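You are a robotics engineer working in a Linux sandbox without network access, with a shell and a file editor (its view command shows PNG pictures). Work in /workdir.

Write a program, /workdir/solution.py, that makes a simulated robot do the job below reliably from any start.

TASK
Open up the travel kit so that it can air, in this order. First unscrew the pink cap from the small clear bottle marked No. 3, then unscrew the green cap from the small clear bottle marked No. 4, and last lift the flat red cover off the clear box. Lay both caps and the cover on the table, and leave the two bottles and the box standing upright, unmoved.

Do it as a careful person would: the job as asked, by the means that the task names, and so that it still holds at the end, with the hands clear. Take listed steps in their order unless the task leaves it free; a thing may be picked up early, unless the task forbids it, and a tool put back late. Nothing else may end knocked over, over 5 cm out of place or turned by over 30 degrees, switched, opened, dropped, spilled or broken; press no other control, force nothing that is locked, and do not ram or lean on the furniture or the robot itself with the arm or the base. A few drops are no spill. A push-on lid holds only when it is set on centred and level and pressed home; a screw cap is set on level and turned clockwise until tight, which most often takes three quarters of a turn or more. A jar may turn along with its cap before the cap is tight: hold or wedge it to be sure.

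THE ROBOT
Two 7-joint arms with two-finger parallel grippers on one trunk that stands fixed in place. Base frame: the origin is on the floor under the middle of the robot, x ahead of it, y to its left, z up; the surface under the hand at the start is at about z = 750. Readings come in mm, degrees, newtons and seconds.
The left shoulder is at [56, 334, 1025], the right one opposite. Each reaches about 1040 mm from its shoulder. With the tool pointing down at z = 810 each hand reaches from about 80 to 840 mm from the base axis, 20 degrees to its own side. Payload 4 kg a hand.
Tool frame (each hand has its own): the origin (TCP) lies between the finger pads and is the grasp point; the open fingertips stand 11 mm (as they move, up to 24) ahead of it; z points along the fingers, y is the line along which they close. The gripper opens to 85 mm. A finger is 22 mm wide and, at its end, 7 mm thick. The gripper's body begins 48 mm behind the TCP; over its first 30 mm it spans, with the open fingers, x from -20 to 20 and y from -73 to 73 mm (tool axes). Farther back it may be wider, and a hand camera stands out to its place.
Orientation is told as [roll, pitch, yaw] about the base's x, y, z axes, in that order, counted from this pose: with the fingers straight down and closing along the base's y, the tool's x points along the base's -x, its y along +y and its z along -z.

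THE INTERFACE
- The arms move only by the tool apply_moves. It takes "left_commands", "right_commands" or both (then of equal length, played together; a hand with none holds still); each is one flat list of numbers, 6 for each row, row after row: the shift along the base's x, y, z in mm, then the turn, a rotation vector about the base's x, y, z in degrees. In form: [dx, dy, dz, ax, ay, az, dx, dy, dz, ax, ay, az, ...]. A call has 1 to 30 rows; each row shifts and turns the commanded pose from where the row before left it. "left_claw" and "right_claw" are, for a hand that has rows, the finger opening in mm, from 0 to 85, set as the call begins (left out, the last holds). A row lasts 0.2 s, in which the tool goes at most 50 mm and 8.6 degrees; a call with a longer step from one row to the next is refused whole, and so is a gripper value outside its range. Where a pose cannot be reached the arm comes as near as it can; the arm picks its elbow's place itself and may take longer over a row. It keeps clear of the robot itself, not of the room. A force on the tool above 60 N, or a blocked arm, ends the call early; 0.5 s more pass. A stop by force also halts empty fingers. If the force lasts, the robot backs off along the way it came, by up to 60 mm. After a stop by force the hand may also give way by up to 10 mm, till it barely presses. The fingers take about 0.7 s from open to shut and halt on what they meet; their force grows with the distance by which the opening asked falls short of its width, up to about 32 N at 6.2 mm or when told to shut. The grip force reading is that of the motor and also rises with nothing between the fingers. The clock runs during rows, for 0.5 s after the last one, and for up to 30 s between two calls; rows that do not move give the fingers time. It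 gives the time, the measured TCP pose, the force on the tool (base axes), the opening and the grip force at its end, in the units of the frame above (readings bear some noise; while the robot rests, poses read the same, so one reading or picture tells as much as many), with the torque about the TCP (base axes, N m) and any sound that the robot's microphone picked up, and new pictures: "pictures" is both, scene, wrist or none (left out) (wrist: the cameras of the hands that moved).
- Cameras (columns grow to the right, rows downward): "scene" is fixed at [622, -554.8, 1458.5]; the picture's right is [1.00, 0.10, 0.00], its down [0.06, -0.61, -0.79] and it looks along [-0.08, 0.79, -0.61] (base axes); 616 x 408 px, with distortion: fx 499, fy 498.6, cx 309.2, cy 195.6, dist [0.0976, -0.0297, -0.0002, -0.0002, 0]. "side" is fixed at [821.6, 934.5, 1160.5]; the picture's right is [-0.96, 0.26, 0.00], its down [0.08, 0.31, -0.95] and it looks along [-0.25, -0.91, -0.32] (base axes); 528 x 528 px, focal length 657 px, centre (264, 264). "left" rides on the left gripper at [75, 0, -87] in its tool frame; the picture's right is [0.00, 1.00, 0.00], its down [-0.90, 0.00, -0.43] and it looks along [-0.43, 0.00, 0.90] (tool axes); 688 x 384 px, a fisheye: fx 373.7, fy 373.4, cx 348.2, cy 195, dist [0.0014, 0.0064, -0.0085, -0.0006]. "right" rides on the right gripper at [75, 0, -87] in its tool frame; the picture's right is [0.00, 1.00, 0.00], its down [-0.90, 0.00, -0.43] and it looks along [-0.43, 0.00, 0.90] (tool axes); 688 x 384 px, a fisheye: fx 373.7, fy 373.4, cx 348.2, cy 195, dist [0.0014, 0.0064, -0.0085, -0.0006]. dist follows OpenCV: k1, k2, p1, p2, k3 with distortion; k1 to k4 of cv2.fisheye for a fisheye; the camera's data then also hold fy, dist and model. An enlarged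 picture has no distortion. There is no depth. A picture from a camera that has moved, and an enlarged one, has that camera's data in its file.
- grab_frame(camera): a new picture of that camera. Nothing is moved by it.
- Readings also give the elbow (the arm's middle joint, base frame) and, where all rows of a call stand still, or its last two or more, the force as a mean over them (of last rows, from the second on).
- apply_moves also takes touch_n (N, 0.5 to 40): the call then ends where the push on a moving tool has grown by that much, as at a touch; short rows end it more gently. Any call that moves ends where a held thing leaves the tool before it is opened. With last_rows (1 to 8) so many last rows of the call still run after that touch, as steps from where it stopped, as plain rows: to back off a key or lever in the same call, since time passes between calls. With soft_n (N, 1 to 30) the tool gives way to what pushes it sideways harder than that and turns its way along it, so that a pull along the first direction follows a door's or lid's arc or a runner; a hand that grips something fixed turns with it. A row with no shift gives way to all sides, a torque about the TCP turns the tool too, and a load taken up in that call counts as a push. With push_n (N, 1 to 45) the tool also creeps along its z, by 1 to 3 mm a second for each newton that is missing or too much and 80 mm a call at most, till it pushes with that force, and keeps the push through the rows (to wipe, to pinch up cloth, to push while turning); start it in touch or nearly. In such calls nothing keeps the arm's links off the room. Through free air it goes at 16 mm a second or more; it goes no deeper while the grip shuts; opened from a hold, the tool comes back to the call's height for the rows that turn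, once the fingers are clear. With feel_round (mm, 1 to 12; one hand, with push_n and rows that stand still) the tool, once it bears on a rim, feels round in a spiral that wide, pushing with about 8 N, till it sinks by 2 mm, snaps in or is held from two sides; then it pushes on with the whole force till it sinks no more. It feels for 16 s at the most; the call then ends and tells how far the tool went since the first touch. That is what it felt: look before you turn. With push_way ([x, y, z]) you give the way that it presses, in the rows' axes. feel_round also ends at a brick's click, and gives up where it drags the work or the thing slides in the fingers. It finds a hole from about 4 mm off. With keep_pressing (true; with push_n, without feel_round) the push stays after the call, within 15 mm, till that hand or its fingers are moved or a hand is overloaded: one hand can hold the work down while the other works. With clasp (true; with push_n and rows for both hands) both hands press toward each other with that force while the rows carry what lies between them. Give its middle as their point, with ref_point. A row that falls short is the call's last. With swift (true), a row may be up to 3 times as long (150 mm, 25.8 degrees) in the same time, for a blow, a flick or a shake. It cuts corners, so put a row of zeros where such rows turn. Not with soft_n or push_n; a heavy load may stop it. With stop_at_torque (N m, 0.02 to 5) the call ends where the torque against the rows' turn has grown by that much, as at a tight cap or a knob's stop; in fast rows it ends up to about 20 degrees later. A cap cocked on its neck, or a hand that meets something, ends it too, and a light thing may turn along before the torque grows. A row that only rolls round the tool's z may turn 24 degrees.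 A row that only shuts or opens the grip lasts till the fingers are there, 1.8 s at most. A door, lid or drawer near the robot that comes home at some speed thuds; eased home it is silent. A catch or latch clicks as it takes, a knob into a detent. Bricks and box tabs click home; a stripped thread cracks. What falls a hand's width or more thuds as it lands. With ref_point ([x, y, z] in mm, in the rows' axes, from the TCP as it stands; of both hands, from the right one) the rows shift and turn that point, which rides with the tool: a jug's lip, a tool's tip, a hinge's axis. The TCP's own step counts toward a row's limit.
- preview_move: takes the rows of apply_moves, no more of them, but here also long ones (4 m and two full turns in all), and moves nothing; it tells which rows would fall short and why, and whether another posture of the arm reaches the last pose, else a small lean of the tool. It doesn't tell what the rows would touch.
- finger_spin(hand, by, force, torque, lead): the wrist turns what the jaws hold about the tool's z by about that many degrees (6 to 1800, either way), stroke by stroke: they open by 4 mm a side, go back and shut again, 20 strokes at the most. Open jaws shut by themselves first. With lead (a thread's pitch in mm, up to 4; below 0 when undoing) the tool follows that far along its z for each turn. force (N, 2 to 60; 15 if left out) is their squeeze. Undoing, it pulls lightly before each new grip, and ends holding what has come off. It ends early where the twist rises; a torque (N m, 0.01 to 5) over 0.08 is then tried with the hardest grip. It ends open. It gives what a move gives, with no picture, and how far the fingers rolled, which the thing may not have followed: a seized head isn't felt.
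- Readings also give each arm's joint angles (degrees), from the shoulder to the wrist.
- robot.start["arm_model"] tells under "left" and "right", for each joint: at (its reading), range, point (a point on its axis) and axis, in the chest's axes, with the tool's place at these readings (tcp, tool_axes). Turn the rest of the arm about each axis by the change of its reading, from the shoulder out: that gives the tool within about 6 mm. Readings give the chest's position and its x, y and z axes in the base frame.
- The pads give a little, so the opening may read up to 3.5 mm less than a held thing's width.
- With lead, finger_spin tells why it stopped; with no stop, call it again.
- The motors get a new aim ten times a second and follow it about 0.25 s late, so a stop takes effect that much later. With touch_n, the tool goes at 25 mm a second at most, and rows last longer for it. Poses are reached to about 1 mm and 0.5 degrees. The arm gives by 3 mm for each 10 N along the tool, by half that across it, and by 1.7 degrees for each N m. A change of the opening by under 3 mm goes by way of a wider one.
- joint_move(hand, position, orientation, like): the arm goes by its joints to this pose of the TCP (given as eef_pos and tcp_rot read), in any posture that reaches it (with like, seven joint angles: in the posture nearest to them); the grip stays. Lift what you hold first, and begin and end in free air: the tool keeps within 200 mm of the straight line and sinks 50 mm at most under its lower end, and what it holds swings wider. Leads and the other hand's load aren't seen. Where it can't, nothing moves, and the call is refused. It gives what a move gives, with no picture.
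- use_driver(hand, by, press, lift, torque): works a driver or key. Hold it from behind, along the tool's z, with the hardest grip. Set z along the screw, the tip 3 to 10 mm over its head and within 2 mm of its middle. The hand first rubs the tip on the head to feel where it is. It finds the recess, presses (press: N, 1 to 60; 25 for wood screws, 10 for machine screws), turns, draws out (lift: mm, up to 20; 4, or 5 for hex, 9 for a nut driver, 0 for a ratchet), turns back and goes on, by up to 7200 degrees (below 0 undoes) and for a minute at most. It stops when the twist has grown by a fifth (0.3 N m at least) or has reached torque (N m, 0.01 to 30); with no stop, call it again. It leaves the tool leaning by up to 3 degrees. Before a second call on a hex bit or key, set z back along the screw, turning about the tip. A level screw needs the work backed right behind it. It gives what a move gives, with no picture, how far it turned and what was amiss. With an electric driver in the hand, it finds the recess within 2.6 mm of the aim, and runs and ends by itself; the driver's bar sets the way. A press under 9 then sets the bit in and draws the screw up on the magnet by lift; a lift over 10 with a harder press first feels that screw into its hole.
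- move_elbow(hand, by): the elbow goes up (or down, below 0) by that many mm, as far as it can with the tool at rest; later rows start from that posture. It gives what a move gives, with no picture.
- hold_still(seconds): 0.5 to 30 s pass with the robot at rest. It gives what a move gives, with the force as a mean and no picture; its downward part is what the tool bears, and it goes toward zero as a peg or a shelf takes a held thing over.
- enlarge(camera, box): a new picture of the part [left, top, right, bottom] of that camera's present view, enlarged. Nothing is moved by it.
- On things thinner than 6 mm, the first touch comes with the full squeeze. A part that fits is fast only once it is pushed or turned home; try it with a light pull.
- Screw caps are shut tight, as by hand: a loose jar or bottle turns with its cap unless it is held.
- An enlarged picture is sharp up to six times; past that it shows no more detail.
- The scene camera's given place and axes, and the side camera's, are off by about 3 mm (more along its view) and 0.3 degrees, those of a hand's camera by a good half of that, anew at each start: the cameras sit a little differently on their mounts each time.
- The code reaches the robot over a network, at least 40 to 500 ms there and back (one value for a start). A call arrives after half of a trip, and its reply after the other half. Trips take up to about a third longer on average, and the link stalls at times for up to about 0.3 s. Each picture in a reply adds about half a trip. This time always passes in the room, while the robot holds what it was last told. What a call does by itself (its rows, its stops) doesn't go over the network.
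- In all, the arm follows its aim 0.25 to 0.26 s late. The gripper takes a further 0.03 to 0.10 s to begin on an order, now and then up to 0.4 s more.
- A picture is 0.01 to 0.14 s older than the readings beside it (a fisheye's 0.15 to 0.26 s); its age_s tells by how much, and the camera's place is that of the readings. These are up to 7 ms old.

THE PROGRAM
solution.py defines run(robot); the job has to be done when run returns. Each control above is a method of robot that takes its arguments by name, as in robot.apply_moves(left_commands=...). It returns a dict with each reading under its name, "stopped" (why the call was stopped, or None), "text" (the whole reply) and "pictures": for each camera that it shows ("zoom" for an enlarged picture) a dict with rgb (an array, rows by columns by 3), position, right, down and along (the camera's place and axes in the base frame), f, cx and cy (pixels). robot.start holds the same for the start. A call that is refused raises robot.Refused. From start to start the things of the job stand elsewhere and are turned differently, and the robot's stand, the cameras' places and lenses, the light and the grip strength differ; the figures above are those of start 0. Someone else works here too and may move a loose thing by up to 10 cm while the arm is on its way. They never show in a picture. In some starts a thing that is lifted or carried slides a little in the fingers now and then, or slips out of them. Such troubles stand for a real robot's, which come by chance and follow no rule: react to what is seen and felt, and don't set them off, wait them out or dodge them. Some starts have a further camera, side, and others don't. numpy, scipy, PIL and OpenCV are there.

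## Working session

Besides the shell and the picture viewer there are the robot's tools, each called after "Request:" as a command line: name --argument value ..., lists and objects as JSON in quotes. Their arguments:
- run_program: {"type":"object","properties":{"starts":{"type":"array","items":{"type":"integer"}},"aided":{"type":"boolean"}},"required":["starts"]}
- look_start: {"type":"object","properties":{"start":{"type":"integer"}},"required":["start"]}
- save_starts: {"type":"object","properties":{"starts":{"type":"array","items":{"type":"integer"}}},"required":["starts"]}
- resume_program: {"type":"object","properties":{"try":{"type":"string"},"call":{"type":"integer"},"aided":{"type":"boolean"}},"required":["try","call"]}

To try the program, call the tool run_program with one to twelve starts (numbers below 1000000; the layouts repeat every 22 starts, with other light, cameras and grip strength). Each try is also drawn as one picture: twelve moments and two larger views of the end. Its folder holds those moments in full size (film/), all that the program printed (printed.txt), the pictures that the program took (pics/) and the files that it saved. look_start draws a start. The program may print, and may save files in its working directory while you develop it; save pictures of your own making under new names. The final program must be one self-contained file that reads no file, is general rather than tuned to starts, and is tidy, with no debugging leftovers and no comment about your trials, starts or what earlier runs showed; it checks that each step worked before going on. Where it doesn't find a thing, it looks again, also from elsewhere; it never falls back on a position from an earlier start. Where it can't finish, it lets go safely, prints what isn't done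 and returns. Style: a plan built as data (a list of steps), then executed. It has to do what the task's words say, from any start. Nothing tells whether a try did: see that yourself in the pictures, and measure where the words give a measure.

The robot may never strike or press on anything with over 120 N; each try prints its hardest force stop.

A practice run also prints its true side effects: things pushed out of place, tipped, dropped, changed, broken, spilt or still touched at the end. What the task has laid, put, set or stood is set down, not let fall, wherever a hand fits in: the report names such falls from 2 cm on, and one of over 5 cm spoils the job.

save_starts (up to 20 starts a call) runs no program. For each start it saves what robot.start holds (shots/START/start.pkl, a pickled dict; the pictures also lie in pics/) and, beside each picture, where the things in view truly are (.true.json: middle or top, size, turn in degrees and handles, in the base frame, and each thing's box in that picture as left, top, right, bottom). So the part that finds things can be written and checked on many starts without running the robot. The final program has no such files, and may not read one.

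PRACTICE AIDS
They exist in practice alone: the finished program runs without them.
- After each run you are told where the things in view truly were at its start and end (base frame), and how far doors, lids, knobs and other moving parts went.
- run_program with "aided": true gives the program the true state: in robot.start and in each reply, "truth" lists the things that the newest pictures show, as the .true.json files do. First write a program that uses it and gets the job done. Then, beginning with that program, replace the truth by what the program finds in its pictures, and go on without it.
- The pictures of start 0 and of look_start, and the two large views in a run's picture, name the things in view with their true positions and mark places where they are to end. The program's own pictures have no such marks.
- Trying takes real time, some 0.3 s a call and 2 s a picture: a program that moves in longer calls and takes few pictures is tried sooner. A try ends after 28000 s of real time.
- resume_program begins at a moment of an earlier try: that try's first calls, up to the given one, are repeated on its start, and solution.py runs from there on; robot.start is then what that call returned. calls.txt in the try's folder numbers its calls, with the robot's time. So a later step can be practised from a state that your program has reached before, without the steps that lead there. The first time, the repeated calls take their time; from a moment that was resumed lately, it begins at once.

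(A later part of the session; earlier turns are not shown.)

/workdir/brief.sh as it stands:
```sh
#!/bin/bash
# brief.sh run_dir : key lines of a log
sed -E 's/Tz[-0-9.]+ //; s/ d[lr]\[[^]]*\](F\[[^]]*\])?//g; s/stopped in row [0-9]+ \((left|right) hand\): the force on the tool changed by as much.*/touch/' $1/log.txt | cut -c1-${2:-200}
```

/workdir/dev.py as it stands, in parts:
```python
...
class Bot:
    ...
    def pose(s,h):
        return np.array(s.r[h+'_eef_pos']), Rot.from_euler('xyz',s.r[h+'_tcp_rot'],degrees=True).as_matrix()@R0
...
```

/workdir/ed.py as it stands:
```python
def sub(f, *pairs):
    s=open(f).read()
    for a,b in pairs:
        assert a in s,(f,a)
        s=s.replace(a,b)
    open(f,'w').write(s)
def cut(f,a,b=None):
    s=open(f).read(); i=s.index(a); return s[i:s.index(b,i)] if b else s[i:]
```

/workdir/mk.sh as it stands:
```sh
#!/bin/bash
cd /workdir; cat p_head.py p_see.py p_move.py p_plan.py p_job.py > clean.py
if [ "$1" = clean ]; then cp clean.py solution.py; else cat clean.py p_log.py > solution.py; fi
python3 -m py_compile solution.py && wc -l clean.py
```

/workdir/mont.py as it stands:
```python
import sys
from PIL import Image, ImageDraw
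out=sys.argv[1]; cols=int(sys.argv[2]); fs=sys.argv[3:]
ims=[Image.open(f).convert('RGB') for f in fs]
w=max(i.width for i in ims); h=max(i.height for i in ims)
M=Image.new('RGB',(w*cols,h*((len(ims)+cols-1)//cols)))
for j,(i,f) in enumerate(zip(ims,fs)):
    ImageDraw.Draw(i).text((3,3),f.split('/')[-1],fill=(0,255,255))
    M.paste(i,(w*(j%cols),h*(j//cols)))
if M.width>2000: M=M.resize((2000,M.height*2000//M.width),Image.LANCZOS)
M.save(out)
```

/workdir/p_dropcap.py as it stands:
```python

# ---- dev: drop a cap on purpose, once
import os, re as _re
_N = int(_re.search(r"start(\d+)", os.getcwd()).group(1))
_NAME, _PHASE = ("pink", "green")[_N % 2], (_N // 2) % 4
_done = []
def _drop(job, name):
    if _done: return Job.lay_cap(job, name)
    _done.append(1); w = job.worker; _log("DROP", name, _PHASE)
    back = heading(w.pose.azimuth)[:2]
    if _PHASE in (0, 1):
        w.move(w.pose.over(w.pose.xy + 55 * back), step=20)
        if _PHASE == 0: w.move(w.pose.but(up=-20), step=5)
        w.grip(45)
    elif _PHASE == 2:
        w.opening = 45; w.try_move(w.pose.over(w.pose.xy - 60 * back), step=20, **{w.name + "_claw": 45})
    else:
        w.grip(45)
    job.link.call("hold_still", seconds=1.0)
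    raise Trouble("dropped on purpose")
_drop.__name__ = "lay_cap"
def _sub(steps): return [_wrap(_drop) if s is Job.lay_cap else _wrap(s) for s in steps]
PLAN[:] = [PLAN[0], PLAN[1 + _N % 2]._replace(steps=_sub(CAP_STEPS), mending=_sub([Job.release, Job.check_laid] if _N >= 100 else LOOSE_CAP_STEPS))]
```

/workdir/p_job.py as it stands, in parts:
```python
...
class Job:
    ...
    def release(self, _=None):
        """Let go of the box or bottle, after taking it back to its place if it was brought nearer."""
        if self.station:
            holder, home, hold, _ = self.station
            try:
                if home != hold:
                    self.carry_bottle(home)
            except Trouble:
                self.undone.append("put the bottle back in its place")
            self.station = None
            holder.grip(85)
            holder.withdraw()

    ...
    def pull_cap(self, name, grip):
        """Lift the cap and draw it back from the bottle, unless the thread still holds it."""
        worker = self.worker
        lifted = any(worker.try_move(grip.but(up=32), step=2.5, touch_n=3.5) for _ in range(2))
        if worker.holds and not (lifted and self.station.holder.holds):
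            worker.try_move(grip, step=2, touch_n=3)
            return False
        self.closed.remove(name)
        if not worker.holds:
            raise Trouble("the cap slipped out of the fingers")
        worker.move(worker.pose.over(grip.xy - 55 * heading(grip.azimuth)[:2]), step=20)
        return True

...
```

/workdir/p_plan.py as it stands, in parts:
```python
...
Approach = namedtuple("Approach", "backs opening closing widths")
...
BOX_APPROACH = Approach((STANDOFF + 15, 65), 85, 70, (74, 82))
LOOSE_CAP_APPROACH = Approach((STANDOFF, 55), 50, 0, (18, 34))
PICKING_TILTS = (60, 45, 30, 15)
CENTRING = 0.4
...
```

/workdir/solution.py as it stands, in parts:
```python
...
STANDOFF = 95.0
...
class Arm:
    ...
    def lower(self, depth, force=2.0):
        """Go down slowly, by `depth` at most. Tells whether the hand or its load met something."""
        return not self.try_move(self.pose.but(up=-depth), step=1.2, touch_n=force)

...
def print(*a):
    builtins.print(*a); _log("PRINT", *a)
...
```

Request:
run_program --starts '[8,9,4,13,14,15]' --aided true

```text
start 8: the program ran to its end; ended at 239 s after 129 calls; force stops 0; side effects: none; picture: runs/025_start8/film.png
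truly, at the start (base frame, mm): travel bottle middle [807.0, 300.0, 790.0], turned -90.0 degrees; travel bottle middle [747.0, -170.0, 790.0], turned -90.0 degrees; travel box middle [487.0, 50.0, 780.0], turned 0.0 degrees; lid middle [487.0, 50.0, 809.0], turned 0.0 degrees; travel bottle cap middle [807.0, 300.0, 823.0], turned -90.0 degrees; travel bottle cap middle [747.0, -170.0, 823.0], turned -90.0 degrees
truly, at the end (base frame, mm): travel bottle middle [807.0, 299.0, 790.0], turned -90.0 degrees; travel bottle middle [747.0, -170.0, 790.0], turned -90.0 degrees; travel box middle [487.0, 50.0, 780.0], turned 0.0 degrees; travel bottle cap middle [747.0, -170.0, 823.0], turned -90.0 degrees; microfibre cloth middle [793.0, -492.0, 753.0], its own corners [[704.0, -410.0, 753.0], [710.0, -576.0, 753.0], [877.0, -572.0, 753.0], [871.0, -406.0, 753.0]], 100% lying open; travel bottle cap middle [786.0, 133.0, 761.0], turned -23.0 degrees; lid middle [487.0, 50.0, 809.0], turned 0.0 degrees; lens case cap middle [965.0, -425.0, 783.0], turned -90.0 degrees
truly, parts that move: lens solution bottle flip lid turns from 0 (shut) to 150 (open) degrees: -0 at the start, -0 to -0 on the way, -0 at the end
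Trouble while trying to unscrew the pink cap and lay it on the table: dropped on purpose.
Trouble while trying to unscrew the pink cap and lay it on the table: the cap fell back on its bottle.
Both caps and the cover lie on the table.

start 9: the program ran to its end; ended at 282 s after 171 calls; force stops 0; side effects: none; picture: runs/025_start9/film.png
truly, at the start (base frame, mm): travel bottle middle [840.0, 228.0, 790.0], turned -90.0 degrees; travel bottle middle [780.0, -242.0, 790.0], turned -90.0 degrees; travel box middle [520.0, -22.0, 780.0], turned 0.0 degrees; lid middle [520.0, -22.0, 809.0], turned 0.0 degrees; travel bottle cap middle [780.0, -242.0, 823.0], turned -90.0 degrees
truly, at the end (base frame, mm): travel bottle middle [840.0, 228.0, 790.0], turned -90.0 degrees; travel bottle middle [776.0, -237.0, 790.0], turned -22.0 degrees; travel box middle [520.0, -22.0, 780.0], turned 0.0 degrees; travel bottle cap middle [840.0, 228.0, 823.0], turned -90.0 degrees; microfibre cloth middle [793.0, -492.0, 753.0], its own corners [[704.0, -410.0, 753.0], [710.0, -576.0, 753.0], [877.0, -572.0, 753.0], [871.0, -406.0, 753.0]], 100% lying open; travel bottle cap middle [785.0, -112.0, 761.0], turned -54.0 degrees; lid middle [520.0, -22.0, 809.0], turned 0.0 degrees; lens case cap middle [965.0, -425.0, 783.0], turned -90.0 degrees
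Trouble while trying to unscrew the green cap and lay it on the table: dropped on purpose.
Trouble while trying to unscrew the green cap and lay it on the table: the cap fell back on its bottle.
Both caps and the cover lie on the table.

start 4: the program ran to its end; ended at 237 s after 122 calls; force stops 0; side effects: none; picture: runs/025_start4/film.png
truly, at the start (base frame, mm): travel bottle middle [790.0, 355.0, 790.0], turned -90.0 degrees; travel bottle middle [730.0, -115.0, 790.0], turned -90.0 degrees; travel box middle [470.0, 105.0, 780.0], turned 0.0 degrees; lid middle [470.0, 105.0, 809.0], turned 0.0 degrees; travel bottle cap middle [790.0, 355.0, 823.0], turned -90.0 degrees; travel bottle cap middle [730.0, -115.0, 823.0], turned -90.0 degrees
truly, at the end (base frame, mm): travel bottle middle [789.0, 353.0, 790.0], turned -92.0 degrees; travel bottle middle [730.0, -115.0, 790.0], turned -90.0 degrees; travel box middle [470.0, 105.0, 780.0], turned 0.0 degrees; travel bottle cap middle [683.0, 322.0, 761.0], turned 4.0 degrees; travel bottle cap middle [730.0, -115.0, 823.0], turned -90.0 degrees; microfibre cloth middle [743.0, -492.0, 753.0], its own corners [[654.0, -410.0, 753.0], [660.0, -576.0, 753.0], [827.0, -572.0, 753.0], [821.0, -406.0, 753.0]], 100% lying open; lid middle [470.0, 105.0, 809.0], turned 0.0 degrees; lens case cap middle [915.0, -425.0, 783.0], turned -90.0 degrees; lens case middle [915.0, -425.0, 768.0], turned -90.0 degrees
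truly, parts that move: lens solution bottle flip lid turns from 0 (shut) to 150 (open) degrees: -0 at the start, -0 to -0 on the way, -0 at the end
Trouble while trying to unscrew the pink cap and lay it on the table: dropped on purpose.
Both caps and the cover lie on the table.

start 13: the program ran to its end; ended at 217 s after 116 calls; force stops 0; side effects: none; picture: runs/025_start13/film.png
truly, at the start (base frame, mm): travel bottle middle [840.0, 308.0, 790.0], turned -90.0 degrees; travel bottle middle [780.0, -162.0, 790.0], turned -90.0 degrees; travel box middle [520.0, 58.0, 780.0], turned 0.0 degrees; lid middle [520.0, 58.0, 809.0], turned 0.0 degrees; travel bottle cap middle [840.0, 308.0, 823.0], turned -90.0 degrees; travel bottle cap middle [780.0, -162.0, 823.0], turned -90.0 degrees
truly, at the end (base frame, mm): travel bottle middle [840.0, 308.0, 790.0], turned -90.0 degrees; travel bottle middle [780.0, -163.0, 790.0], turned -91.0 degrees; travel box middle [520.0, 58.0, 780.0], turned 0.0 degrees; travel bottle cap middle [840.0, 308.0, 823.0], turned -90.0 degrees; travel bottle cap middle [688.0, -143.0, 761.0], turned 131.0 degrees; lid middle [520.0, 58.0, 809.0], turned 0.0 degrees; microfibre cloth middle [793.0, -542.0, 753.0], its own corners [[704.0, -460.0, 753.0], [710.0, -626.0, 753.0], [877.0, -622.0, 753.0], [871.0, -456.0, 753.0]], 100% lying open
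Trouble while trying to unscrew the green cap and lay it on the table: dropped on purpose.
Trouble while trying to unscrew the green cap and lay it on the table: the fingers missed the cap.
Both caps and the cover lie on the table.

start 14: the program ran to its end; ended at 245 s after 148 calls; force stops 0; side effects: none; picture: runs/025_start14/film.png
truly, at the start (base frame, mm): travel bottle middle [840.0, 260.0, 790.0], turned -90.0 degrees; travel bottle middle [780.0, -210.0, 790.0], turned -90.0 degrees; travel box middle [520.0, 10.0, 780.0], turned 0.0 degrees; lid middle [520.0, 10.0, 809.0], turned 0.0 degrees; travel bottle cap middle [780.0, -210.0, 823.0], turned -90.0 degrees
truly, at the end (base frame, mm): travel bottle middle [840.0, 259.0, 790.0], turned -90.0 degrees; travel bottle middle [780.0, -210.0, 790.0], turned -90.0 degrees; travel box middle [520.0, 10.0, 780.0], turned 0.0 degrees; travel bottle cap middle [780.0, -210.0, 823.0], turned -90.0 degrees; travel bottle cap middle [797.0, 280.0, 761.0], turned 149.0 degrees; lid middle [520.0, 10.0, 809.0], turned 0.0 degrees; microfibre cloth middle [793.0, -592.0, 753.0], its own corners [[704.0, -510.0, 753.0], [710.0, -676.0, 753.0], [877.0, -672.0, 753.0], [871.0, -506.0, 753.0]], 100% lying open
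truly, parts that move: lens solution bottle flip lid turns from 0 (shut) to 150 (open) degrees: -0 at the start, -0 to -0 on the way, -0 at the end
Trouble while trying to unscrew the pink cap and lay it on the table: dropped on purpose.
Trouble while trying to unscrew the pink cap and lay it on the table: the fingers missed the cap.
Trouble while trying to unscrew the pink cap and lay it on the table: the fingers missed the cap.
Trouble while trying to unscrew the pink cap and lay it on the table: the fingers missed the cap.
Trouble while trying to unscrew the pink cap and lay it on the table: the fingers missed the cap.
Trouble while trying to unscrew the pink cap and lay it on the table: the fingers missed the cap.
Both caps and the cover lie on the table.

start 15: the program ran to its end; ended at 181 s after 100 calls; force stops 0; side effects: none; picture: runs/025_start15/film.png
truly, at the start (base frame, mm): travel bottle middle [840.0, 334.0, 790.0], turned -90.0 degrees; travel bottle middle [780.0, -136.0, 790.0], turned -90.0 degrees; travel box middle [520.0, 84.0, 780.0], turned 0.0 degrees; lid middle [520.0, 84.0, 809.0], turned 0.0 degrees; travel bottle cap middle [780.0, -136.0, 823.0], turned -90.0 degrees
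truly, at the end (base frame, mm): travel bottle middle [840.0, 334.0, 790.0], turned -90.0 degrees; travel bottle middle [783.0, -138.0, 790.0], turned -92.0 degrees; travel box middle [520.0, 84.0, 780.0], turned 0.0 degrees; travel bottle cap middle [840.0, 334.0, 823.0], turned -90.0 degrees; lid middle [520.0, 84.0, 809.0], turned 0.0 degrees; microfibre cloth middle [793.0, -492.0, 753.0], its own corners [[704.0, -410.0, 753.0], [710.0, -576.0, 753.0], [877.0, -572.0, 753.0], [871.0, -406.0, 753.0]], 100% lying open; travel bottle cap middle [791.0, -53.0, 761.0], turned 21.0 degrees; lens case cap middle [965.0, -425.0, 783.0], turned -90.0 degrees
Trouble while trying to unscrew the green cap and lay it on the table: dropped on purpose.
Both caps and the cover lie on the table.
```

```bash
cd /workdir && ./brief.sh runs/025_start9 150 | awk '/DROP/{f=1} f' | grep -v "SEE" | cut -c1-150 | sed -E 's/ q\[[^]]*\]//' | head -110
```

```text
DROP green 0
  66 t119.7 l n3  [767, -236, 870] [0, 60, 162] F[-0.2, 0.2, 0.4] w26.2/33.5  
      TRUTH bottle cap [779, -241, 860] y-74.0 t0
  67 t121.4 l n5  [766, -237, 850] [0, 60, 162] F[0.3, 0.1, 0.2] w26.2/33.5  
      TRUTH bottle cap [778, -241, 840] y-74.0 t0
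  68 t122.7 l n1 {'claw': 45} [766, -236, 850] [0, 60, 162] F[0.2, -0.4, 0.1] w44.7/33.5  
      TRUTH bottle cap [778, -241, 827] y-72.0 t0
  69 t124.4 r n0 {'seconds': 1.0} [772, -253, 786] [-1, 70, -118] F[0.1, 0.1, 0.5] w33.5/44.7  
PRINT Trouble while trying to unscrew the green cap and lay it on the table: dropped on purpose.
STEP let_go
  71 t125.9 l n1 {'claw': 40} [766, -236, 850] [0, 60, 162] F[0.3, 0.3, 0.4] w39.9/33.5  
  72 t127.8 l n6  [701, -214, 889] [0, 60, 162] F[-0.5, -0.5, -0.4] w39.9/33.5  
  73 t129.3 l n3  [701, -216, 973] [0, 60, 162] F[-0.6, 0.4, 0.3] w39.9/33.5  
  74 t133.5 l n0 {'hand': 'left'} [620, 330, 1040] [0, 35, -180] F[0.4, -0.5, 0.4] w39.9/33.5  
STEP release green
  75 t134.8 r n1 {'claw': 85} [772, -253, 786] [-1, 70, -118] F[-0.1, -0.2, 0.7] w85.3/39.9  
  76 t136.7 r n6  [737, -324, 814] [-1, 70, -118] F[-0.3, -0.7, -0.8] w85.3/39.9  
  77 t138.2 r n4  [734, -323, 969] [-1, 70, -118] F[-0.1, 0.5, -0.4] w85.3/39.9  
  78 t143.3 r n0 {'hand': 'right'} [620, -330, 1040] [0, 35, 180] F[-0.3, -0.2, -0.2] w85.3/39.9  
STEP pick_up_cap green
PRINT Trouble while trying to unscrew the green cap and lay it on the table: the cap fell back on its bottle.
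STEP let_go
  84 t146.1 l n1 {'claw': 40} [620, 330, 1040] [0, 35, -180] F[0.3, -0.4, 0.7] w39.9/85.3  
STEP hold_bottle green
    STATION right 63 shift [0. 0.] (-60, -18)
  89 t149.1 r n1 {'claw': 75} [620, -330, 1040] [0, 35, 180] F[0.2, 0.0, 0.0] w75.4/39.9  
  90 t151.9 r n10  [739, -318, 926] [0, 70, -117] F[1.0, 0.2, 0.4] w75.4/39.9  
  92 t154.0 r n5  [735, -320, 814] [0, 70, -117] F[0.7, -0.1, 0.3] w75.4/39.9  
  94 t156.9 r n5 {'touch_n': 4} [756, -284, 801] [0, 70, -117] F[-0.8, 0.5, 1.1] w75.4/39.9  
  96 t159.3 r n4 {'touch_n': 4} [772, -254, 787] [0, 70, -117] F[0.0, 0.2, -0.5] w75.4/39.9  
  98 t160.6 r n1 {'touch_n': 4} [775, -252, 787] [0, 70, -117] F[1.2, -0.6, -1.0] w75.4/39.9  
  99 t162.2 r n1 {'claw': 0} [774, -251, 787] [1, 70, -116] F[0.3, 0.1, -0.3] w33.5/39.9  
    STATION right 63 shift [0. 0.] (-60, -18)
STEP reach_cap green
  101 t163.5 l n1 {'claw': 40} [620, 330, 1040] [0, 35, -180] F[0.2, 0.1, -0.4] w39.9/33.5  
  102 t168.0 l n18  [717, -190, 956] [0, 60, 141] F[-0.6, -0.4, -0.1] w39.9/33.5  
  104 t170.4 l n6  [741, -211, 857] [0, 60, 141] F[-0.4, -0.7, 0.1] w39.9/33.5  
  106 t173.1 l n6 {'touch_n': 5} [771, -232, 835] [0, 60, 141] F[0.3, -0.4, 0.2] w39.9/33.5  
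STEP unscrew green
  107 t175.1 l n3  [774, -230, 836] [0, 60, 120] F[-0.1, 0.2, 0.2] w39.9/33.5  
  108 t176.4 l n1 {'claw': 0} [774, -230, 835] [1, 60, 120] F[-2.6, -1.0, -0.2] w26.5/33.5  
  109 t177.3 l n1  [774, -230, 835] [1, 60, 120] F[-2.4, 1.8, 0.5] w26.5/33.5  
      TRUTH bottle [780, -242, 790] y-90.0 t0
  110 t178.8 l n13 {'touch_n': 3.5} [773, -230, 838] [1, 60, 120] F[-1.9, 1.6, -0.2] w26.5/33.5  STOP touch
      TRUTH bottle cap [780, -241, 829] y-72.0 t0
  111 t180.4 l n13 {'touch_n': 3.5} [773, -230, 838] [0, 60, 120] F[-0.5, 1.5, -0.3] w26.5/33.5  STOP touch
  112 t181.7 l n2 {'touch_n': 3} [773, -231, 839] [0, 60, 120] F[0.2, 0.6, 1.0] w26.5/33.5  
      TRUTH bottle [780, -242, 793] y-91.0 t0
  113 t182.8 l n1 {'claw': 38} [773, -231, 838] [0, 61, 120] F[0.0, 0.7, 1.1] w38.1/33.5  
  114 t183.7 l n1  [773, -231, 838] [0, 61, 120] F[0.3, 0.0, -0.1] w38.1/33.5  
  115 t185.3 r n4 {'touch_n': 2} [773, -251, 787] [0, 70, -117] F[-0.5, 0.8, 0.5] w33.5/38.1  
      TRUTH bottle [779, -241, 790] y-91.0 t1
  116 t186.6 r n1 {'claw': 55} [774, -251, 787] [0, 71, -118] F[-0.9, 0.2, 0.3] w55.2/38.1  
      TRUTH bottle cap [779, -240, 826] y-72.0 t0
  117 t187.6 r n1  [774, -251, 787] [0, 71, -117] F[0.1, 0.1, -0.1] w55.2/38.1  
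  118 t189.4 r n1 {'claw': 0} [774, -251, 787] [0, 71, -117] F[0.5, -0.3, 0.1] w33.9/38.1  
  119 t190.3 l n1  [773, -231, 838] [0, 61, 120] F[0.3, 0.0, 0.6] w38.1/33.9  
  120 t191.7 l n1 {'claw': 0} [773, -231, 838] [0, 61, 120] F[0.2, 0.4, -0.3] w26.5/33.9  
  121 t194.2 l n6  [770, -233, 838] [-1, 60, 160] F[4.8, 2.7, 0.4] w25.7/32.9  
      TRUTH bottle [778, -236, 790] y-70.0 t0; bottle cap [778, -236, 827] y-47.0 t0
  122 t195.8 l n13 {'touch_n': 3.5} [770, -233, 841] [-1, 60, 160] F[-0.2, -1.1, -0.3] w25.7/32.9  STOP touch
  123 t197.2 l n12 {'touch_n': 3.5} [770, -232, 842] [-1, 60, 160] F[-0.4, 1.0, 0.4] w25.7/32.9  STOP touch
      TRUTH bottle [778, -234, 793] y-70.0 t1; bottle cap [778, -235, 830] y-47.0 t1
  124 t198.7 l n5 {'touch_n': 3} [770, -234, 841] [-1, 60, 161] F[0.6, 0.6, -0.6] w25.7/32.9  STOP touch
  125 t199.8 l n1 {'claw': 38} [770, -235, 842] [1, 60, 162] F[-0.9, 0.4, 1.2] w38.2/32.9  
  126 t200.9 l n2  [766, -236, 836] [1, 60, 163] F[0.4, -0.6, 0.5] w38.2/32.9  
  127 t202.7 r n5 {'touch_n': 2} [772, -251, 788] [0, 70, -116] F[0.1, -0.2, 0.3] w32.9/38.2  STOP touch
      TRUTH bottle [780, -236, 790] y-71.0 t1; bottle cap [780, -236, 827] y-48.0 t1
  128 t204.0 r n1 {'claw': 55} [772, -251, 788] [0, 70, -116] F[-0.6, -0.6, 0.5] w54.7/38.2  
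  129 t204.9 r n1  [774, -251, 785] [0, 70, -117] F[0.3, 0.1, -0.2] w54.7/38.2  
  130 t206.3 r n1 {'claw': 0} [774, -251, 786] [0, 70, -117] F[-0.4, -0.1, 0.3] w32.7/38.2  
  131 t208.9 l n6  [773, -231, 837] [-1, 60, 120] F[0.2, 0.6, 0.4] w38.2/32.7  
  132 t210.0 l n1 {'claw': 0} [775, -228, 837] [-1, 60, 120] F[2.6, 1.4, -0.1] w25.7/32.7  
  133 t212.5 l n6  [771, -232, 837] [-1, 60, 161] F[4.3, 2.7, 0.9] w25.8/32.9  
      TRUTH bottle [781, -235, 790] y-45.0 t1
  134 t213.9 l n13 {'touch_n': 3.5} [771, -232, 838] [-1, 60, 161] F[-0.2, 0.2, 0.7] w25.8/32.9  STOP touch
  135 t215.4 l n13 {'touch_n': 3.5} [771, -232, 840] [-1, 60, 161] F[1.4, -0.2, -0.4] w25.8/33.2  STOP touch
      TRUTH bottle [780, -234, 793] y-44.0 t3; bottle cap [780, -235, 830] y-22.0 t1
  136 t216.9 l n4 {'touch_n': 3} [770, -233, 839] [0, 60, 161] F[0.7, 0.1, 1.1] w25.8/33.2  STOP touch
  137 t218.0 l n1 {'claw': 38} [770, -233, 839] [0, 60, 162] F[0.2, -0.5, 0.0] w38.5/33.2  
      TRUTH bottle cap [779, -237, 828] y-22.0 t3
  138 t219.2 l n2  [768, -237, 836] [0, 60, 163] F[-0.6, 0.1, 0.5] w38.5/33.2  
  139 t220.5 r n3 {'touch_n': 2} [774, -252, 786] [-1, 70, -118] F[0.2, -0.4, 1.5] w33.2/38.5  
      TRUTH bottle [782, -235, 790] y-45.0 t3
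  140 t222.0 r n1 {'claw': 55} [774, -251, 786] [-1, 70, -118] F[-1.2, 0.3, 0.7] w54.8/38.5  
      TRUTH bottle [782, -234, 790] y-45.0 t1; bottle cap [782, -235, 827] y-19.0 t1
  141 t222.9 r n1  [774, -251, 786] [-1, 70, -118] F[0.4, 0.1, -0.3] w54.8/38.5  
  142 t224.3 r n1 {'claw': 0} [774, -251, 786] [-1, 70, -118] F[0.0, 1.1, 1.0] w32.4/38.5  
  143 t226.8 l n6  [773, -229, 836] [0, 60, 121] F[-1.0, -0.3, 0.2] w38.5/32.4  
  144 t228.1 l n1 {'claw': 0} [776, -227, 836] [0, 60, 121] F[2.9, 1.0, -0.3] w26.5/32.4  
  145 t230.6 l n6  [774, -231, 836] [0, 60, 162] F[7.3, 1.0, 0.7] w25.8/32.4  
      TRUTH bottle [778, -232, 790] y-39.0 t0; bottle cap [778, -232, 827] y-39.0 t0
  146 t233.0 l n1 {'claw': 38} [778, -230, 836] [0, 60, 161] F[-0.2, -0.7, 0.6] w38.5/32.4  
      TRUTH bottle [783, -234, 790] y-40.0 t0; bottle cap [783, -234, 827] y-42.0 t0
  147 t234.2 l n2  [766, -238, 836] [0, 60, 163] F[3.2, 3.0, 0.5] w38.7/32.4  
  148 t235.6 r n4 {'touch_n': 2} [775, -252, 786] [0, 70, -117] F[0.2, -1.2, -0.2] w32.4/38.7  STOP touch
  149 t236.7 r n1 {'claw': 55} [775, -251, 786] [-1, 70, -119] F[-0.2, 0.2, 0.2] w55.0/38.4  
      TRUTH bottle [784, -235, 790] y-42.0 t1
  150 t237.6 r n1  [773, -250, 786] [0, 70, -118] F[-0.2, -0.3, 0.1] w55.0/38.4  
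  151 t239.5 r n1 {'claw': 0} [773, -250, 786] [0, 70, -118] F[1.2, 0.0, 2.3] w32.6/38.4  
      TRUTH bottle [781, -235, 790] y-41.0 t1
  152 t242.2 l n6  [773, -229, 837] [0, 60, 120] F[-0.1, 0.2, -0.2] w38.4/32.6  
      TRUTH bottle cap [781, -236, 827] y-45.0 t1
  153 t243.3 l n1 {'claw': 0} [776, -227, 837] [0, 60, 120] F[2.8, 1.4, 0.4] w26.1/32.6  
  154 t245.8 l n6  [770, -236, 838] [0, 60, 161] F[3.6, -0.4, 0.3] w25.7/33.5  
      TRUTH bottle [776, -238, 790] y-22.0 t0; bottle cap [776, -238, 826] y-22.0 t0
  155 t247.3 l n13 {'touch_n': 3.5} [770, -236, 838] [0, 60, 161] F[0.5, 0.1, 1.2] w25.7/33.5  STOP touch
  156 t250.7 l n13 {'touch_n': 3.5} [770, -234, 869] [0, 60, 163] F[0.2, -0.5, 0.3] w25.7/33.5  
      TRUTH bottle cap [776, -236, 858] y-20.0 t1
  157 t252.0 l n3  [717, -217, 870] [0, 60, 163] F[-0.4, -0.2, -0.2] w25.7/33.5  
```

```bash
cd /workdir && for s in 13 14; do ./brief.sh runs/025_start$s 170 | awk '/STEP pick_up_cap/{f=1} f' | sed -E 's/ q\[[^]]*\]//' | head -24; echo; done
```

```text
STEP pick_up_cap green
    SEE 80 green views 4 [711.8 -86.4] at 12.0 yaw 0.0 s 0.69 err [0.8 0.6]
  81 t159.8 l n1 {'claw': 50} [620, 330, 1040] [0, 35, -180] F[-0.5, 0.0, -0.1] w50.1/85.4  
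  82 t164.0 l n13  [673, -61, 958] [0, 30, 148] F[-0.7, 0.1, 0.7] w50.3/85.4  
    SEE 83 green views 1 [708.6 -87.6] at 12.0 yaw 0.0 s 0.78 err [-2.4 -0.6]
  84 t167.2 l n5  [671, -60, 848] [0, 30, 148] F[0.7, 0.1, -0.4] w50.2/85.4  
    SEE 85 green views 1 [709.  -87.2] at 12.0 yaw 0.0 s 0.71 err [-2.  -0.2]
  86 t170.4 l n5 {'touch_n': 4} [686, -74, 813] [0, 30, 148] F[-1.1, 0.4, -0.3] w50.5/85.4  
    SEE 87 green views 1 None
PRINT Trouble while trying to unscrew the green cap and lay it on the table: the fingers missed the cap.
STEP let_go
  89 t172.8 l n1 {'claw': 40} [686, -74, 813] [0, 30, 147] F[0.4, 0.2, -0.5] w40.4/85.4  
  90 t174.3 l n3  [669, -62, 849] [0, 30, 147] F[-0.1, -0.8, 0.9] w40.4/85.4  
  91 t176.0 l n4  [670, -62, 970] [0, 30, 147] F[0.4, -0.7, -1.0] w40.4/85.4  
  92 t178.7 l n0 {'hand': 'left'} [620, 331, 1041] [0, 35, 180] F[0.8, -0.5, 0.0] w40.4/85.4  
STEP release green
STEP pick_up_cap green
    SEE 96 green views 4 [711.6 -86.4] at 12.0 yaw 0.0 s 0.70 err [0.6 0.6]
  97 t182.5 l n1 {'claw': 50} [620, 330, 1040] [0, 35, 180] F[1.0, -1.1, -0.5] w50.0/85.4  
  98 t186.7 l n13  [676, -63, 956] [0, 30, 148] F[-0.5, -0.3, 0.6] w50.0/85.4  
    SEE 99 green views 1 [708.9 -87.5] at 12.0 yaw 0.0 s 0.76 err [-2.1 -0.5]
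  100 t190.1 l n5  [671, -62, 849] [0, 30, 148] F[0.1, -0.1, -0.4] w50.6/85.4  
    SEE 101 green views 1 [708.8 -86.9] at 12.0 yaw 0.0 s 0.71 err [-2.2  0.1]
  102 t193.1 l n5 {'touch_n': 4} [686, -74, 812] [0, 30, 148] F[0.3, 0.1, -0.8] w50.6/85.4  

STEP pick_up_cap pink
    SEE 84 pink views 4 [797.2 279.5] at 12.0 yaw 0.0 s 0.85 err [ 0.2 -0.5]
  85 t163.9 l n1 {'claw': 50} [620, 330, 1040] [0, 35, 180] F[1.0, -0.6, 0.4] w50.5/40.1  
  86 t166.6 l n8  [775, 290, 969] [0, 15, 156] F[0.1, 0.3, 0.0] w50.5/40.1  
    SEE 87 pink views 1 [797.3 280.3] at 12.0 yaw 0.0 s 0.56 err [0.3 0.3]
  88 t169.1 l n5  [775, 291, 857] [0, 15, 156] F[0.6, -0.4, 1.7] w50.5/40.1  
    SEE 89 pink views 1 [797.1 280.4] at 12.0 yaw 0.0 s 0.56 err [0.1 0.4]
  90 t172.3 l n5 {'touch_n': 4} [784, 286, 820] [0, 15, 156] F[0.3, -1.0, -0.3] w50.5/40.1  
    SEE 91 pink views 1 None
PRINT Trouble while trying to unscrew the pink cap and lay it on the table: the fingers missed the cap.
STEP let_go
  93 t174.6 l n1 {'claw': 40} [784, 286, 819] [0, 15, 156] F[0.7, 0.5, 0.0] w40.3/40.1  
  94 t176.2 l n3  [784, 287, 859] [0, 15, 156] F[-0.6, 0.6, -0.6] w40.3/40.1  
  95 t177.7 l n3  [784, 287, 970] [0, 15, 156] F[0.1, 0.1, -1.3] w40.3/40.1  
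  96 t181.7 l n0 {'hand': 'left'} [620, 330, 1040] [0, 35, 180] F[0.7, 0.3, -0.2] w40.3/40.1  
STEP release pink
STEP pick_up_cap pink
    SEE 100 pink views 4 [796.9 279.6] at 12.0 yaw 0.0 s 0.87 err [-0.1 -0.4]
  101 t186.0 l n1 {'claw': 50} [620, 330, 1040] [0, 35, 180] F[-0.7, -0.3, 0.7] w50.1/40.1  
  102 t188.5 l n8  [775, 289, 968] [0, 15, 156] F[0.7, 0.0, -0.2] w50.1/40.1  
    SEE 103 pink views 1 None
PRINT Trouble while trying to unscrew the pink cap and lay it on the table: the fingers missed the cap.
STEP let_go
  105 t191.1 l n1 {'claw': 40} [775, 289, 968] [0, 15, 156] F[0.7, -0.7, 0.0] w40.4/40.1  
```

```bash
cd /workdir && ls runs/025_start14/pics | sed -n '22,40p'; sed -n '105,112p' runs/025_start9/calls.txt | cut -c1-200
```

```text
011_left.png
012_side.json
012_side.png
016_left.json
016_left.png
018_left.json
018_left.png
021_left.json
021_left.png
023_left.json
023_left.png
027_left.json
027_left.png
031_right.json
031_right.png
033_right.json
033_right.png
092_zoom.json
092_zoom.png
105 170.6 s grab_frame
106 173.1 s apply_moves
107 175.1 s apply_moves
108 176.4 s apply_moves
109 177.3 s apply_moves
110 178.8 s apply_moves
111 180.4 s apply_moves
112 181.7 s apply_moves
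```

```bash
cd /workdir && ls runs/025_start14/pics | grep png | tr '\n' ' '; cat > exp.py <<'E'
import numpy as np
def run(robot):
    def show(r,tag):
        tr=[(t['name'][7:],t['centre'],t.get('yaw'),t.get('tilt')) for t in r.get('truth',[]) if t['name'].startswith('travel bottle') and t['centre'][1]<0]
        print(tag,np.round(r['left_eef_pos'],1),r['left_contact_force'],r['left_width'],np.round(r['right_eef_pos'],1),r['right_contact_force'],(r['stopped'] or '')[:30],tr)
    for n in (3.5,3.5,3.5,3.5,6,6):
        r=robot.apply_moves(left_commands=[0,0,2.5,0,0,0]*10,touch_n=n); show(r,n)
        if not r['stopped']: break
    show(robot.hold_still(seconds=1),'end')
E
cp exp.py solution.py
```

```text
000_left.png 000_right.png 000_scene.png 000_side.png 005_scene.png 006_right.png 007_left.png 008_side.png 009_scene.png 010_right.png 011_left.png 012_side.png 016_left.png 018_left.png 021_left.png 023_left.png 027_left.png 031_right.png 033_right.png 092_zoom.png 103_scene.png 104_right.png 105_left.png 106_side.png 109_left.png 112_left.png 114_left.png 115_zoom.png 121_scene.png 122_right.png 123_left.png 124_side.png 127_left.png 128_zoom.png 132_scene.png 133_right.png 134_left.png 135_side.png 138_left.png 140_left.png 141_zoom.png 147_scene.png 148_right.png 149_left.png 150_side.png 153_left.png 155_left.png 156_zoom.png 162_scene.png 163_right.png 164_left.png 165_side.png 168_left.png 169_zoom.png 173_scene.png 174_right.png 175_left.png 176_side.png 
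```

Request:
resume_program --try "runs/025_start9" --call 109 --aided true

```text
start 9: the program ran to its end; ended at 188 s after 6 calls; force stops 0; side effects: spare bottle is still touched; spare bottle/cap is still touched; picture: runs/026_start9/film.png
truly, at the start (base frame, mm): travel bottle middle [840.0, 228.0, 790.0], turned -90.0 degrees; travel bottle middle [780.0, -242.0, 790.0], turned -90.0 degrees; travel box middle [520.0, -22.0, 780.0], turned 0.0 degrees; lid middle [520.0, -22.0, 809.0], turned 0.0 degrees; travel bottle cap middle [780.0, -242.0, 823.0], turned -90.0 degrees
truly, at the end (base frame, mm): travel bottle middle [840.0, 228.0, 790.0], turned -90.0 degrees; travel bottle middle [780.0, -242.0, 798.0], turned -92.0 degrees; travel box middle [520.0, -22.0, 780.0], turned 0.0 degrees; travel bottle cap middle [781.0, -241.0, 861.0], turned -72.0 degrees; microfibre cloth middle [793.0, -492.0, 753.0], its own corners [[704.0, -410.0, 753.0], [710.0, -576.0, 753.0], [877.0, -572.0, 753.0], [871.0, -406.0, 753.0]], 100% lying open; lens case cap middle [965.0, -425.0, 783.0], turned -90.0 degrees; lid middle [520.0, -22.0, 809.0], turned 0.0 degrees; small funnel middle [1070.0, -435.0, 778.0], turned -90.0 degrees; waste beaker middle [1000.0, -525.0, 797.0], turned -90.0 degrees; travel bottle middle [1141.0, -298.0, 790.0], turned -115.0 degrees; travel bottle cap middle [1141.0, -298.0, 823.0], turned -115.0 degrees; travel bottle middle [1146.0, -380.0, 790.0], turned -128.0 degrees; travel bottle cap middle [1146.0, -380.0, 823.0], turned -128.0 degrees
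truly, parts that move: kitchen scale tare button slides from 0 (shut) to 2 (open) mm: -0 at the start, -0 to -0 on the way, -0 at the end
3.5 [ 773.8 -229.8  837.8] [-1.5, 1.1, 0.1] 26.4 [ 774.5 -251.3  789.6] [0.8, -0.6, 0.7] stopped in row 4 (left hand):  [('bottle', [780.0, -241.0, 792.0], -91.0, 0), ('bottle cap', [780.0, -241.0, 829.0], -72.0, 0), ('bottle', [1146.0, -380.0, 790.0], -128.0, 0), ('bottle cap', [1146.0, -380.0, 823.0], -128.0, 0)]
3.5 [ 773.7 -230.4  839.1] [-0.8, -0.1, 1.1] 26.4 [ 774.8 -251.7  790.8] [0.5, 1.3, -0.3] stopped in row 4 (left hand):  [('bottle', [780.0, -242.0, 794.0], -91.0, 0), ('bottle cap', [780.0, -242.0, 830.0], -72.0, 0), ('bottle', [1146.0, -380.0, 790.0], -128.0, 0), ('bottle cap', [1146.0, -380.0, 823.0], -128.0, 0)]
3.5 [ 774.  -230.3  841.4] [-0.9, -0.8, -0.4] 26.4 [ 775.1 -251.7  793.1] [0.4, 0.2, -0.5] stopped in row 4 (left hand):  [('bottle', [780.0, -242.0, 796.0], -92.0, 0), ('bottle cap', [781.0, -242.0, 833.0], -72.0, 1), ('bottle', [1146.0, -380.0, 790.0], -128.0, 0), ('bottle cap', [1146.0, -380.0, 823.0], -128.0, 0)]
3.5 [ 773.7 -230.2  844. ] [-0.9, -0.2, -1.2] 26.4 [ 775.3 -251.4  795.6] [0.3, 0.5, -0.3] stopped in row 4 (left hand):  [('bottle', [780.0, -241.0, 798.0], -91.0, 1), ('bottle cap', [780.0, -242.0, 835.0], -72.0, 1), ('bottle', [1146.0, -380.0, 790.0], -128.0, 0), ('bottle cap', [1146.0, -380.0, 823.0], -128.0, 0)]
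6 [ 774.1 -229.6  869.6] [-0.3, 0.4, 0.1] 26.4 [ 775.2 -251.6  795.1] [-0.5, 0.1, -1.0]  [('bottle', [780.0, -242.0, 798.0], -92.0, 1), ('bottle cap', [781.0, -241.0, 861.0], -72.0, 0), ('bottle', [1146.0, -380.0, 790.0], -128.0, 0), ('bottle cap', [1146.0, -380.0, 823.0], -128.0, 0)]
end [ 774.1 -229.6  869.5] [0.0, 0.3, 0.6] 26.4 [ 774.9 -251.6  795.2] [-0.6, 0.2, -0.5]  [('bottle', [780.0, -242.0, 798.0], -92.0, 1), ('bottle cap', [781.0, -241.0, 861.0], -72.0, 0), ('bottle', [1146.0, -380.0, 790.0], -128.0, 0), ('bottle cap', [1146.0, -380.0, 823.0], -128.0, 0)]
```

```bash
cd /workdir && for d in runs/024_* runs/025_* runs/018_*; do echo -n "$d: "; awk '/^STEP unscrew/{printf " ["; f=1; next} /^STEP/{if(f)printf "]"; f=0} f&&/touch_n.: 3.5/{printf ($0~/STOP/?"x":"o")} f&&/claw.: 38/{printf "."}' $d/log.txt; echo; done; python3 mont.py m.png 2 runs/025_start14/pics/109_left.png runs/025_start14/pics/112_left.png runs/025_start14/pics/114_left.png runs/025_start14/pics/115_zoom.png
```

```text
runs/024_start44:  [...........o] [........o]
runs/024_start48:  [...........o] [........o]
runs/024_start56:  [..............o] [........o]
runs/024_start59:  [............o] [........o]
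runs/024_start60:  [.................o] [........o]
runs/024_start61:  [........o] [...............o]
runs/025_start13:  [........o]
runs/025_start14:  [.........o]
runs/025_start15:  [........o]
runs/025_start4:  [...........o]
runs/025_start8:  [.........o] [o]
runs/025_start9:  [........o] [xx.xx.xx..xo]
runs/018_start15:  [.............o] [........o]
runs/018_start18:  [........o] [.................o]
runs/018_start19:  [........o] [........o]
runs/018_start20:  [........o] [........o]
runs/018_start21:  [........o] [........o]
runs/018_start22:  [............o] [........o]
runs/018_start26:  [............x.x.x.x.o] [........o]
runs/018_start28:  [.............o] [........o]
runs/018_start29:  [........o] [........o]
runs/018_start30:  [.........o] [........o]
runs/018_start34:  [...........o] [........o]
runs/018_start37:  [...........o] [........o]
```

View /workdir/m.png

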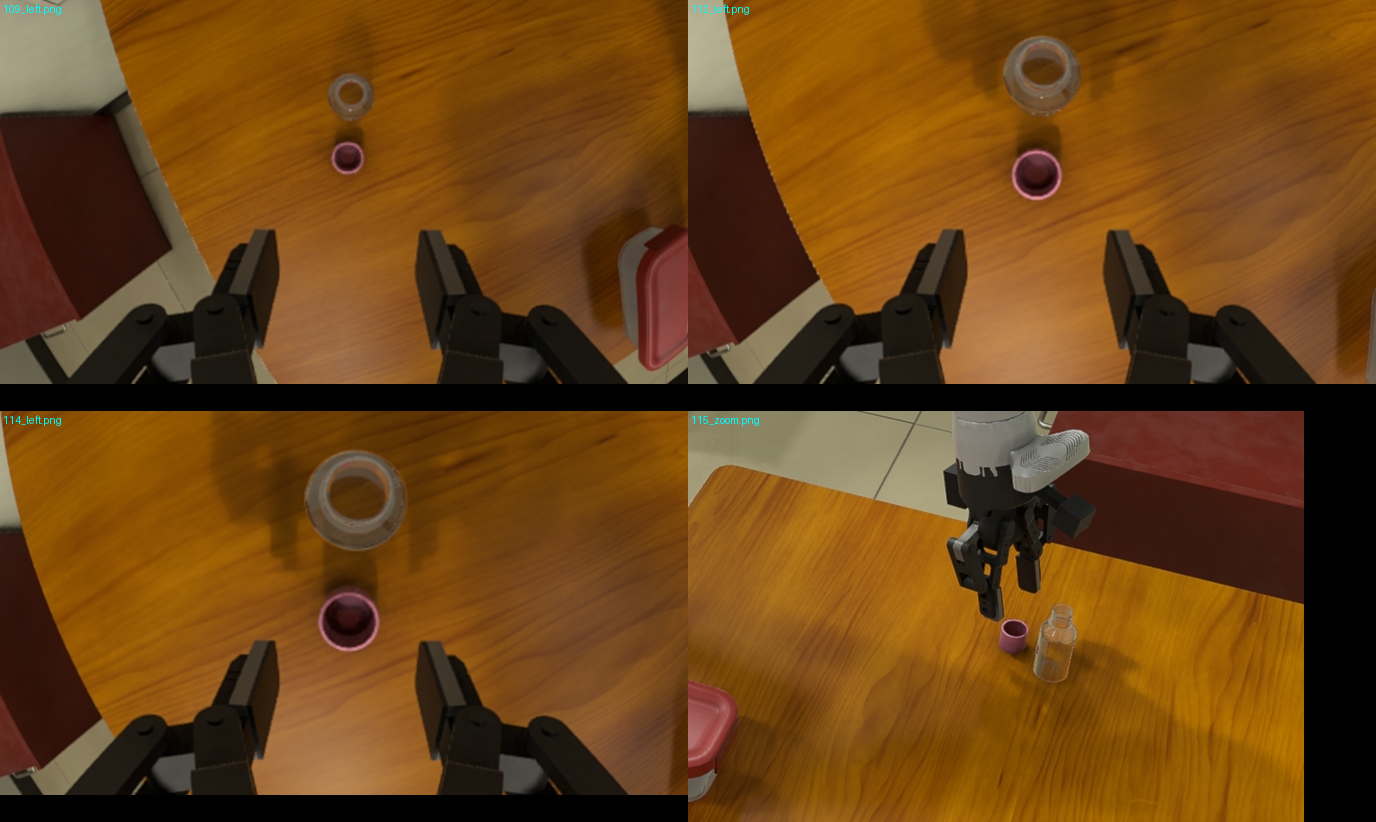

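```bash
cd /workdir && python3 - <<'E'
from ed import *
sub('p_plan.py',("PICKING_TILTS = (60, 45, 30, 15)","PICKING_TILTS = (60, 45, 30)"),("Approach((STANDOFF, 55), 50","Approach((STANDOFF,), 50"))
sub('p_job.py',("touch_n=3.5) for _ in range(2))","touch_n=pull) for pull in (4, 8))"),
("""                self.undone.append("put the bottle back in its place")
""","""                self.undone.append("put the bottle back in its place")
            if holder.pose.height > home.height + 1.5:
                holder.lower(holder.pose.height - home.height)
"""))
E
./mk.sh; cat p_dropcap.py >> solution.py; echo 'PICKING_TILTS = {13: (30,), 14: (30,), 15: (45,)}.get(_N, PICKING_TILTS)' >> solution.py; python3 -m py_compile solution.py
```

```text
894 clean.py
```

Request:
run_program --starts '[9,1,16,17,14]' --aided true

```text
start 9: the program ran to its end; ended at 213 s after 127 calls; force stops 0; side effects: none; picture: runs/027_start9/film.png
truly, at the start (base frame, mm): travel bottle middle [840.0, 228.0, 790.0], turned -90.0 degrees; travel bottle middle [780.0, -242.0, 790.0], turned -90.0 degrees; travel box middle [520.0, -22.0, 780.0], turned 0.0 degrees; lid middle [520.0, -22.0, 809.0], turned 0.0 degrees; travel bottle cap middle [780.0, -242.0, 823.0], turned -90.0 degrees
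truly, at the end (base frame, mm): travel bottle middle [840.0, 228.0, 790.0], turned -90.0 degrees; travel bottle middle [779.0, -242.0, 790.0], turned -93.0 degrees; travel box middle [520.0, -22.0, 780.0], turned 0.0 degrees; travel bottle cap middle [840.0, 228.0, 823.0], turned -90.0 degrees; travel bottle cap middle [765.0, -167.0, 761.0], turned -65.0 degrees; microfibre cloth middle [793.0, -492.0, 753.0], its own corners [[704.0, -410.0, 753.0], [710.0, -576.0, 753.0], [877.0, -572.0, 753.0], [871.0, -406.0, 753.0]], 100% lying open; lid middle [520.0, -22.0, 809.0], turned 0.0 degrees; lens case cap middle [965.0, -425.0, 783.0], turned -90.0 degrees
Trouble while trying to unscrew the green cap and lay it on the table: dropped on purpose.
Trouble while trying to unscrew the green cap and lay it on the table: the cap fell back on its bottle.
Both caps and the cover lie on the table.

start 1: the program ran to its end; ended at 231 s after 138 calls; force stops 0; side effects: none; picture: runs/027_start1/film.png
truly, at the start (base frame, mm): travel bottle middle [790.0, 151.0, 790.0], turned -90.0 degrees; travel bottle middle [730.0, -319.0, 790.0], turned -90.0 degrees; travel box middle [470.0, -99.0, 780.0], turned 0.0 degrees; lid middle [470.0, -99.0, 809.0], turned 0.0 degrees; travel bottle cap middle [790.0, 151.0, 823.0], turned -90.0 degrees; travel bottle cap middle [730.0, -319.0, 823.0], turned -90.0 degrees
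truly, at the end (base frame, mm): travel bottle middle [790.0, 151.0, 790.0], turned -90.0 degrees; travel bottle middle [727.0, -316.0, 790.0], turned -92.0 degrees; travel box middle [470.0, -99.0, 780.0], turned 0.0 degrees; travel bottle cap middle [790.0, 151.0, 823.0], turned -90.0 degrees; travel bottle cap middle [759.0, -173.0, 761.0], turned -108.0 degrees; lid middle [470.0, -99.0, 809.0], turned 0.0 degrees; microfibre cloth middle [743.0, -592.0, 753.0], its own corners [[654.0, -510.0, 753.0], [660.0, -676.0, 753.0], [827.0, -672.0, 753.0], [821.0, -506.0, 753.0]], 100% lying open; lens case cap middle [915.0, -525.0, 783.0], turned -90.0 degrees; lens case middle [915.0, -525.0, 768.0], turned -90.0 degrees
Trouble while trying to unscrew the green cap and lay it on the table: dropped on purpose.
Trouble while trying to unscrew the green cap and lay it on the table: the cap fell back on its bottle.
Both caps and the cover lie on the table.

start 16: the program ran to its end; ended at 247 s after 162 calls; force stops 0; side effects: none; picture: runs/027_start16/film.png
truly, at the start (base frame, mm): travel bottle middle [890.0, 213.0, 790.0], turned -90.0 degrees; travel bottle middle [830.0, -257.0, 790.0], turned -90.0 degrees; travel box middle [570.0, -37.0, 780.0], turned 0.0 degrees; lid middle [570.0, -37.0, 809.0], turned 0.0 degrees; travel bottle cap middle [890.0, 213.0, 823.0], turned -90.0 degrees
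truly, at the end (base frame, mm): travel bottle middle [888.0, 211.0, 790.0], turned -89.0 degrees; travel bottle middle [830.0, -257.0, 790.0], turned -90.0 degrees; travel box middle [570.0, -37.0, 780.0], turned 0.0 degrees; travel bottle cap middle [830.0, -257.0, 823.0], turned -90.0 degrees; lid middle [570.0, -37.0, 809.0], turned 0.0 degrees; microfibre cloth middle [843.0, -542.0, 753.0], its own corners [[754.0, -460.0, 753.0], [760.0, -626.0, 753.0], [927.0, -622.0, 753.0], [921.0, -456.0, 753.0]], 100% lying open
truly, parts that move: lens solution bottle flip lid turns from 0 (shut) to 150 (open) degrees: -0 at the start, -0 to -0 on the way, -0 at the end
Trouble while trying to unscrew the pink cap and lay it on the table: dropped on purpose.
Trouble while trying to unscrew the pink cap and lay it on the table: the cap fell back on its bottle.
Both caps and the cover lie on the table.

start 17: the program ran to its end; ended at 227 s after 153 calls; force stops 0; side effects: none; picture: runs/027_start17/film.png
truly, at the start (base frame, mm): travel bottle middle [840.0, 121.0, 790.0], turned -90.0 degrees; travel bottle middle [780.0, -349.0, 790.0], turned -90.0 degrees; travel box middle [520.0, -129.0, 780.0], turned 0.0 degrees; lid middle [520.0, -129.0, 809.0], turned 0.0 degrees; travel bottle cap middle [780.0, -349.0, 823.0], turned -90.0 degrees
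truly, at the end (base frame, mm): travel bottle middle [840.0, 121.0, 790.0], turned -90.0 degrees; travel bottle middle [780.0, -349.0, 790.0], turned -89.0 degrees; travel box middle [520.0, -129.0, 780.0], turned 0.0 degrees; travel bottle cap middle [753.0, -276.0, 761.0], turned -75.0 degrees; lid middle [520.0, -129.0, 809.0], turned 0.0 degrees; travel bottle cap middle [840.0, 121.0, 823.0], turned -90.0 degrees; microfibre cloth middle [793.0, -542.0, 753.0], its own corners [[704.0, -460.0, 753.0], [710.0, -626.0, 753.0], [877.0, -622.0, 753.0], [871.0, -456.0, 753.0]], 100% lying open
truly, parts that move: kitchen scale tare button slides from 0 (shut) to 2 (open) mm: -0 at the start, -0 to -0 on the way, -0 at the end
Trouble while trying to unscrew the green cap and lay it on the table: dropped on purpose.
Trouble while trying to unscrew the green cap and lay it on the table: the cap fell back on its bottle.
Both caps and the cover lie on the table.

start 14: the program ran to its end; ended at 192 s after 102 calls; force stops 0; side effects: none; picture: runs/027_start14/film.png
truly, at the start (base frame, mm): travel bottle middle [840.0, 260.0, 790.0], turned -90.0 degrees; travel bottle middle [780.0, -210.0, 790.0], turned -90.0 degrees; travel box middle [520.0, 10.0, 780.0], turned 0.0 degrees; lid middle [520.0, 10.0, 809.0], turned 0.0 degrees; travel bottle cap middle [780.0, -210.0, 823.0], turned -90.0 degrees
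truly, at the end (base frame, mm): travel bottle middle [839.0, 259.0, 790.0], turned -90.0 degrees; travel bottle middle [780.0, -210.0, 790.0], turned -90.0 degrees; travel box middle [520.0, 10.0, 780.0], turned 0.0 degrees; travel bottle cap middle [780.0, -210.0, 823.0], turned -90.0 degrees; travel bottle cap middle [794.0, 170.0, 761.0], turned 35.0 degrees; lid middle [520.0, 10.0, 809.0], turned 0.0 degrees; microfibre cloth middle [793.0, -592.0, 753.0], its own corners [[704.0, -510.0, 753.0], [710.0, -676.0, 753.0], [877.0, -672.0, 753.0], [871.0, -506.0, 753.0]], 100% lying open
truly, parts that move: lens solution bottle flip lid turns from 0 (shut) to 150 (open) degrees: -0 at the start, -0 to -0 on the way, -0 at the end
Trouble while trying to unscrew the pink cap and lay it on the table: dropped on purpose.
Both caps and the cover lie on the table.
```

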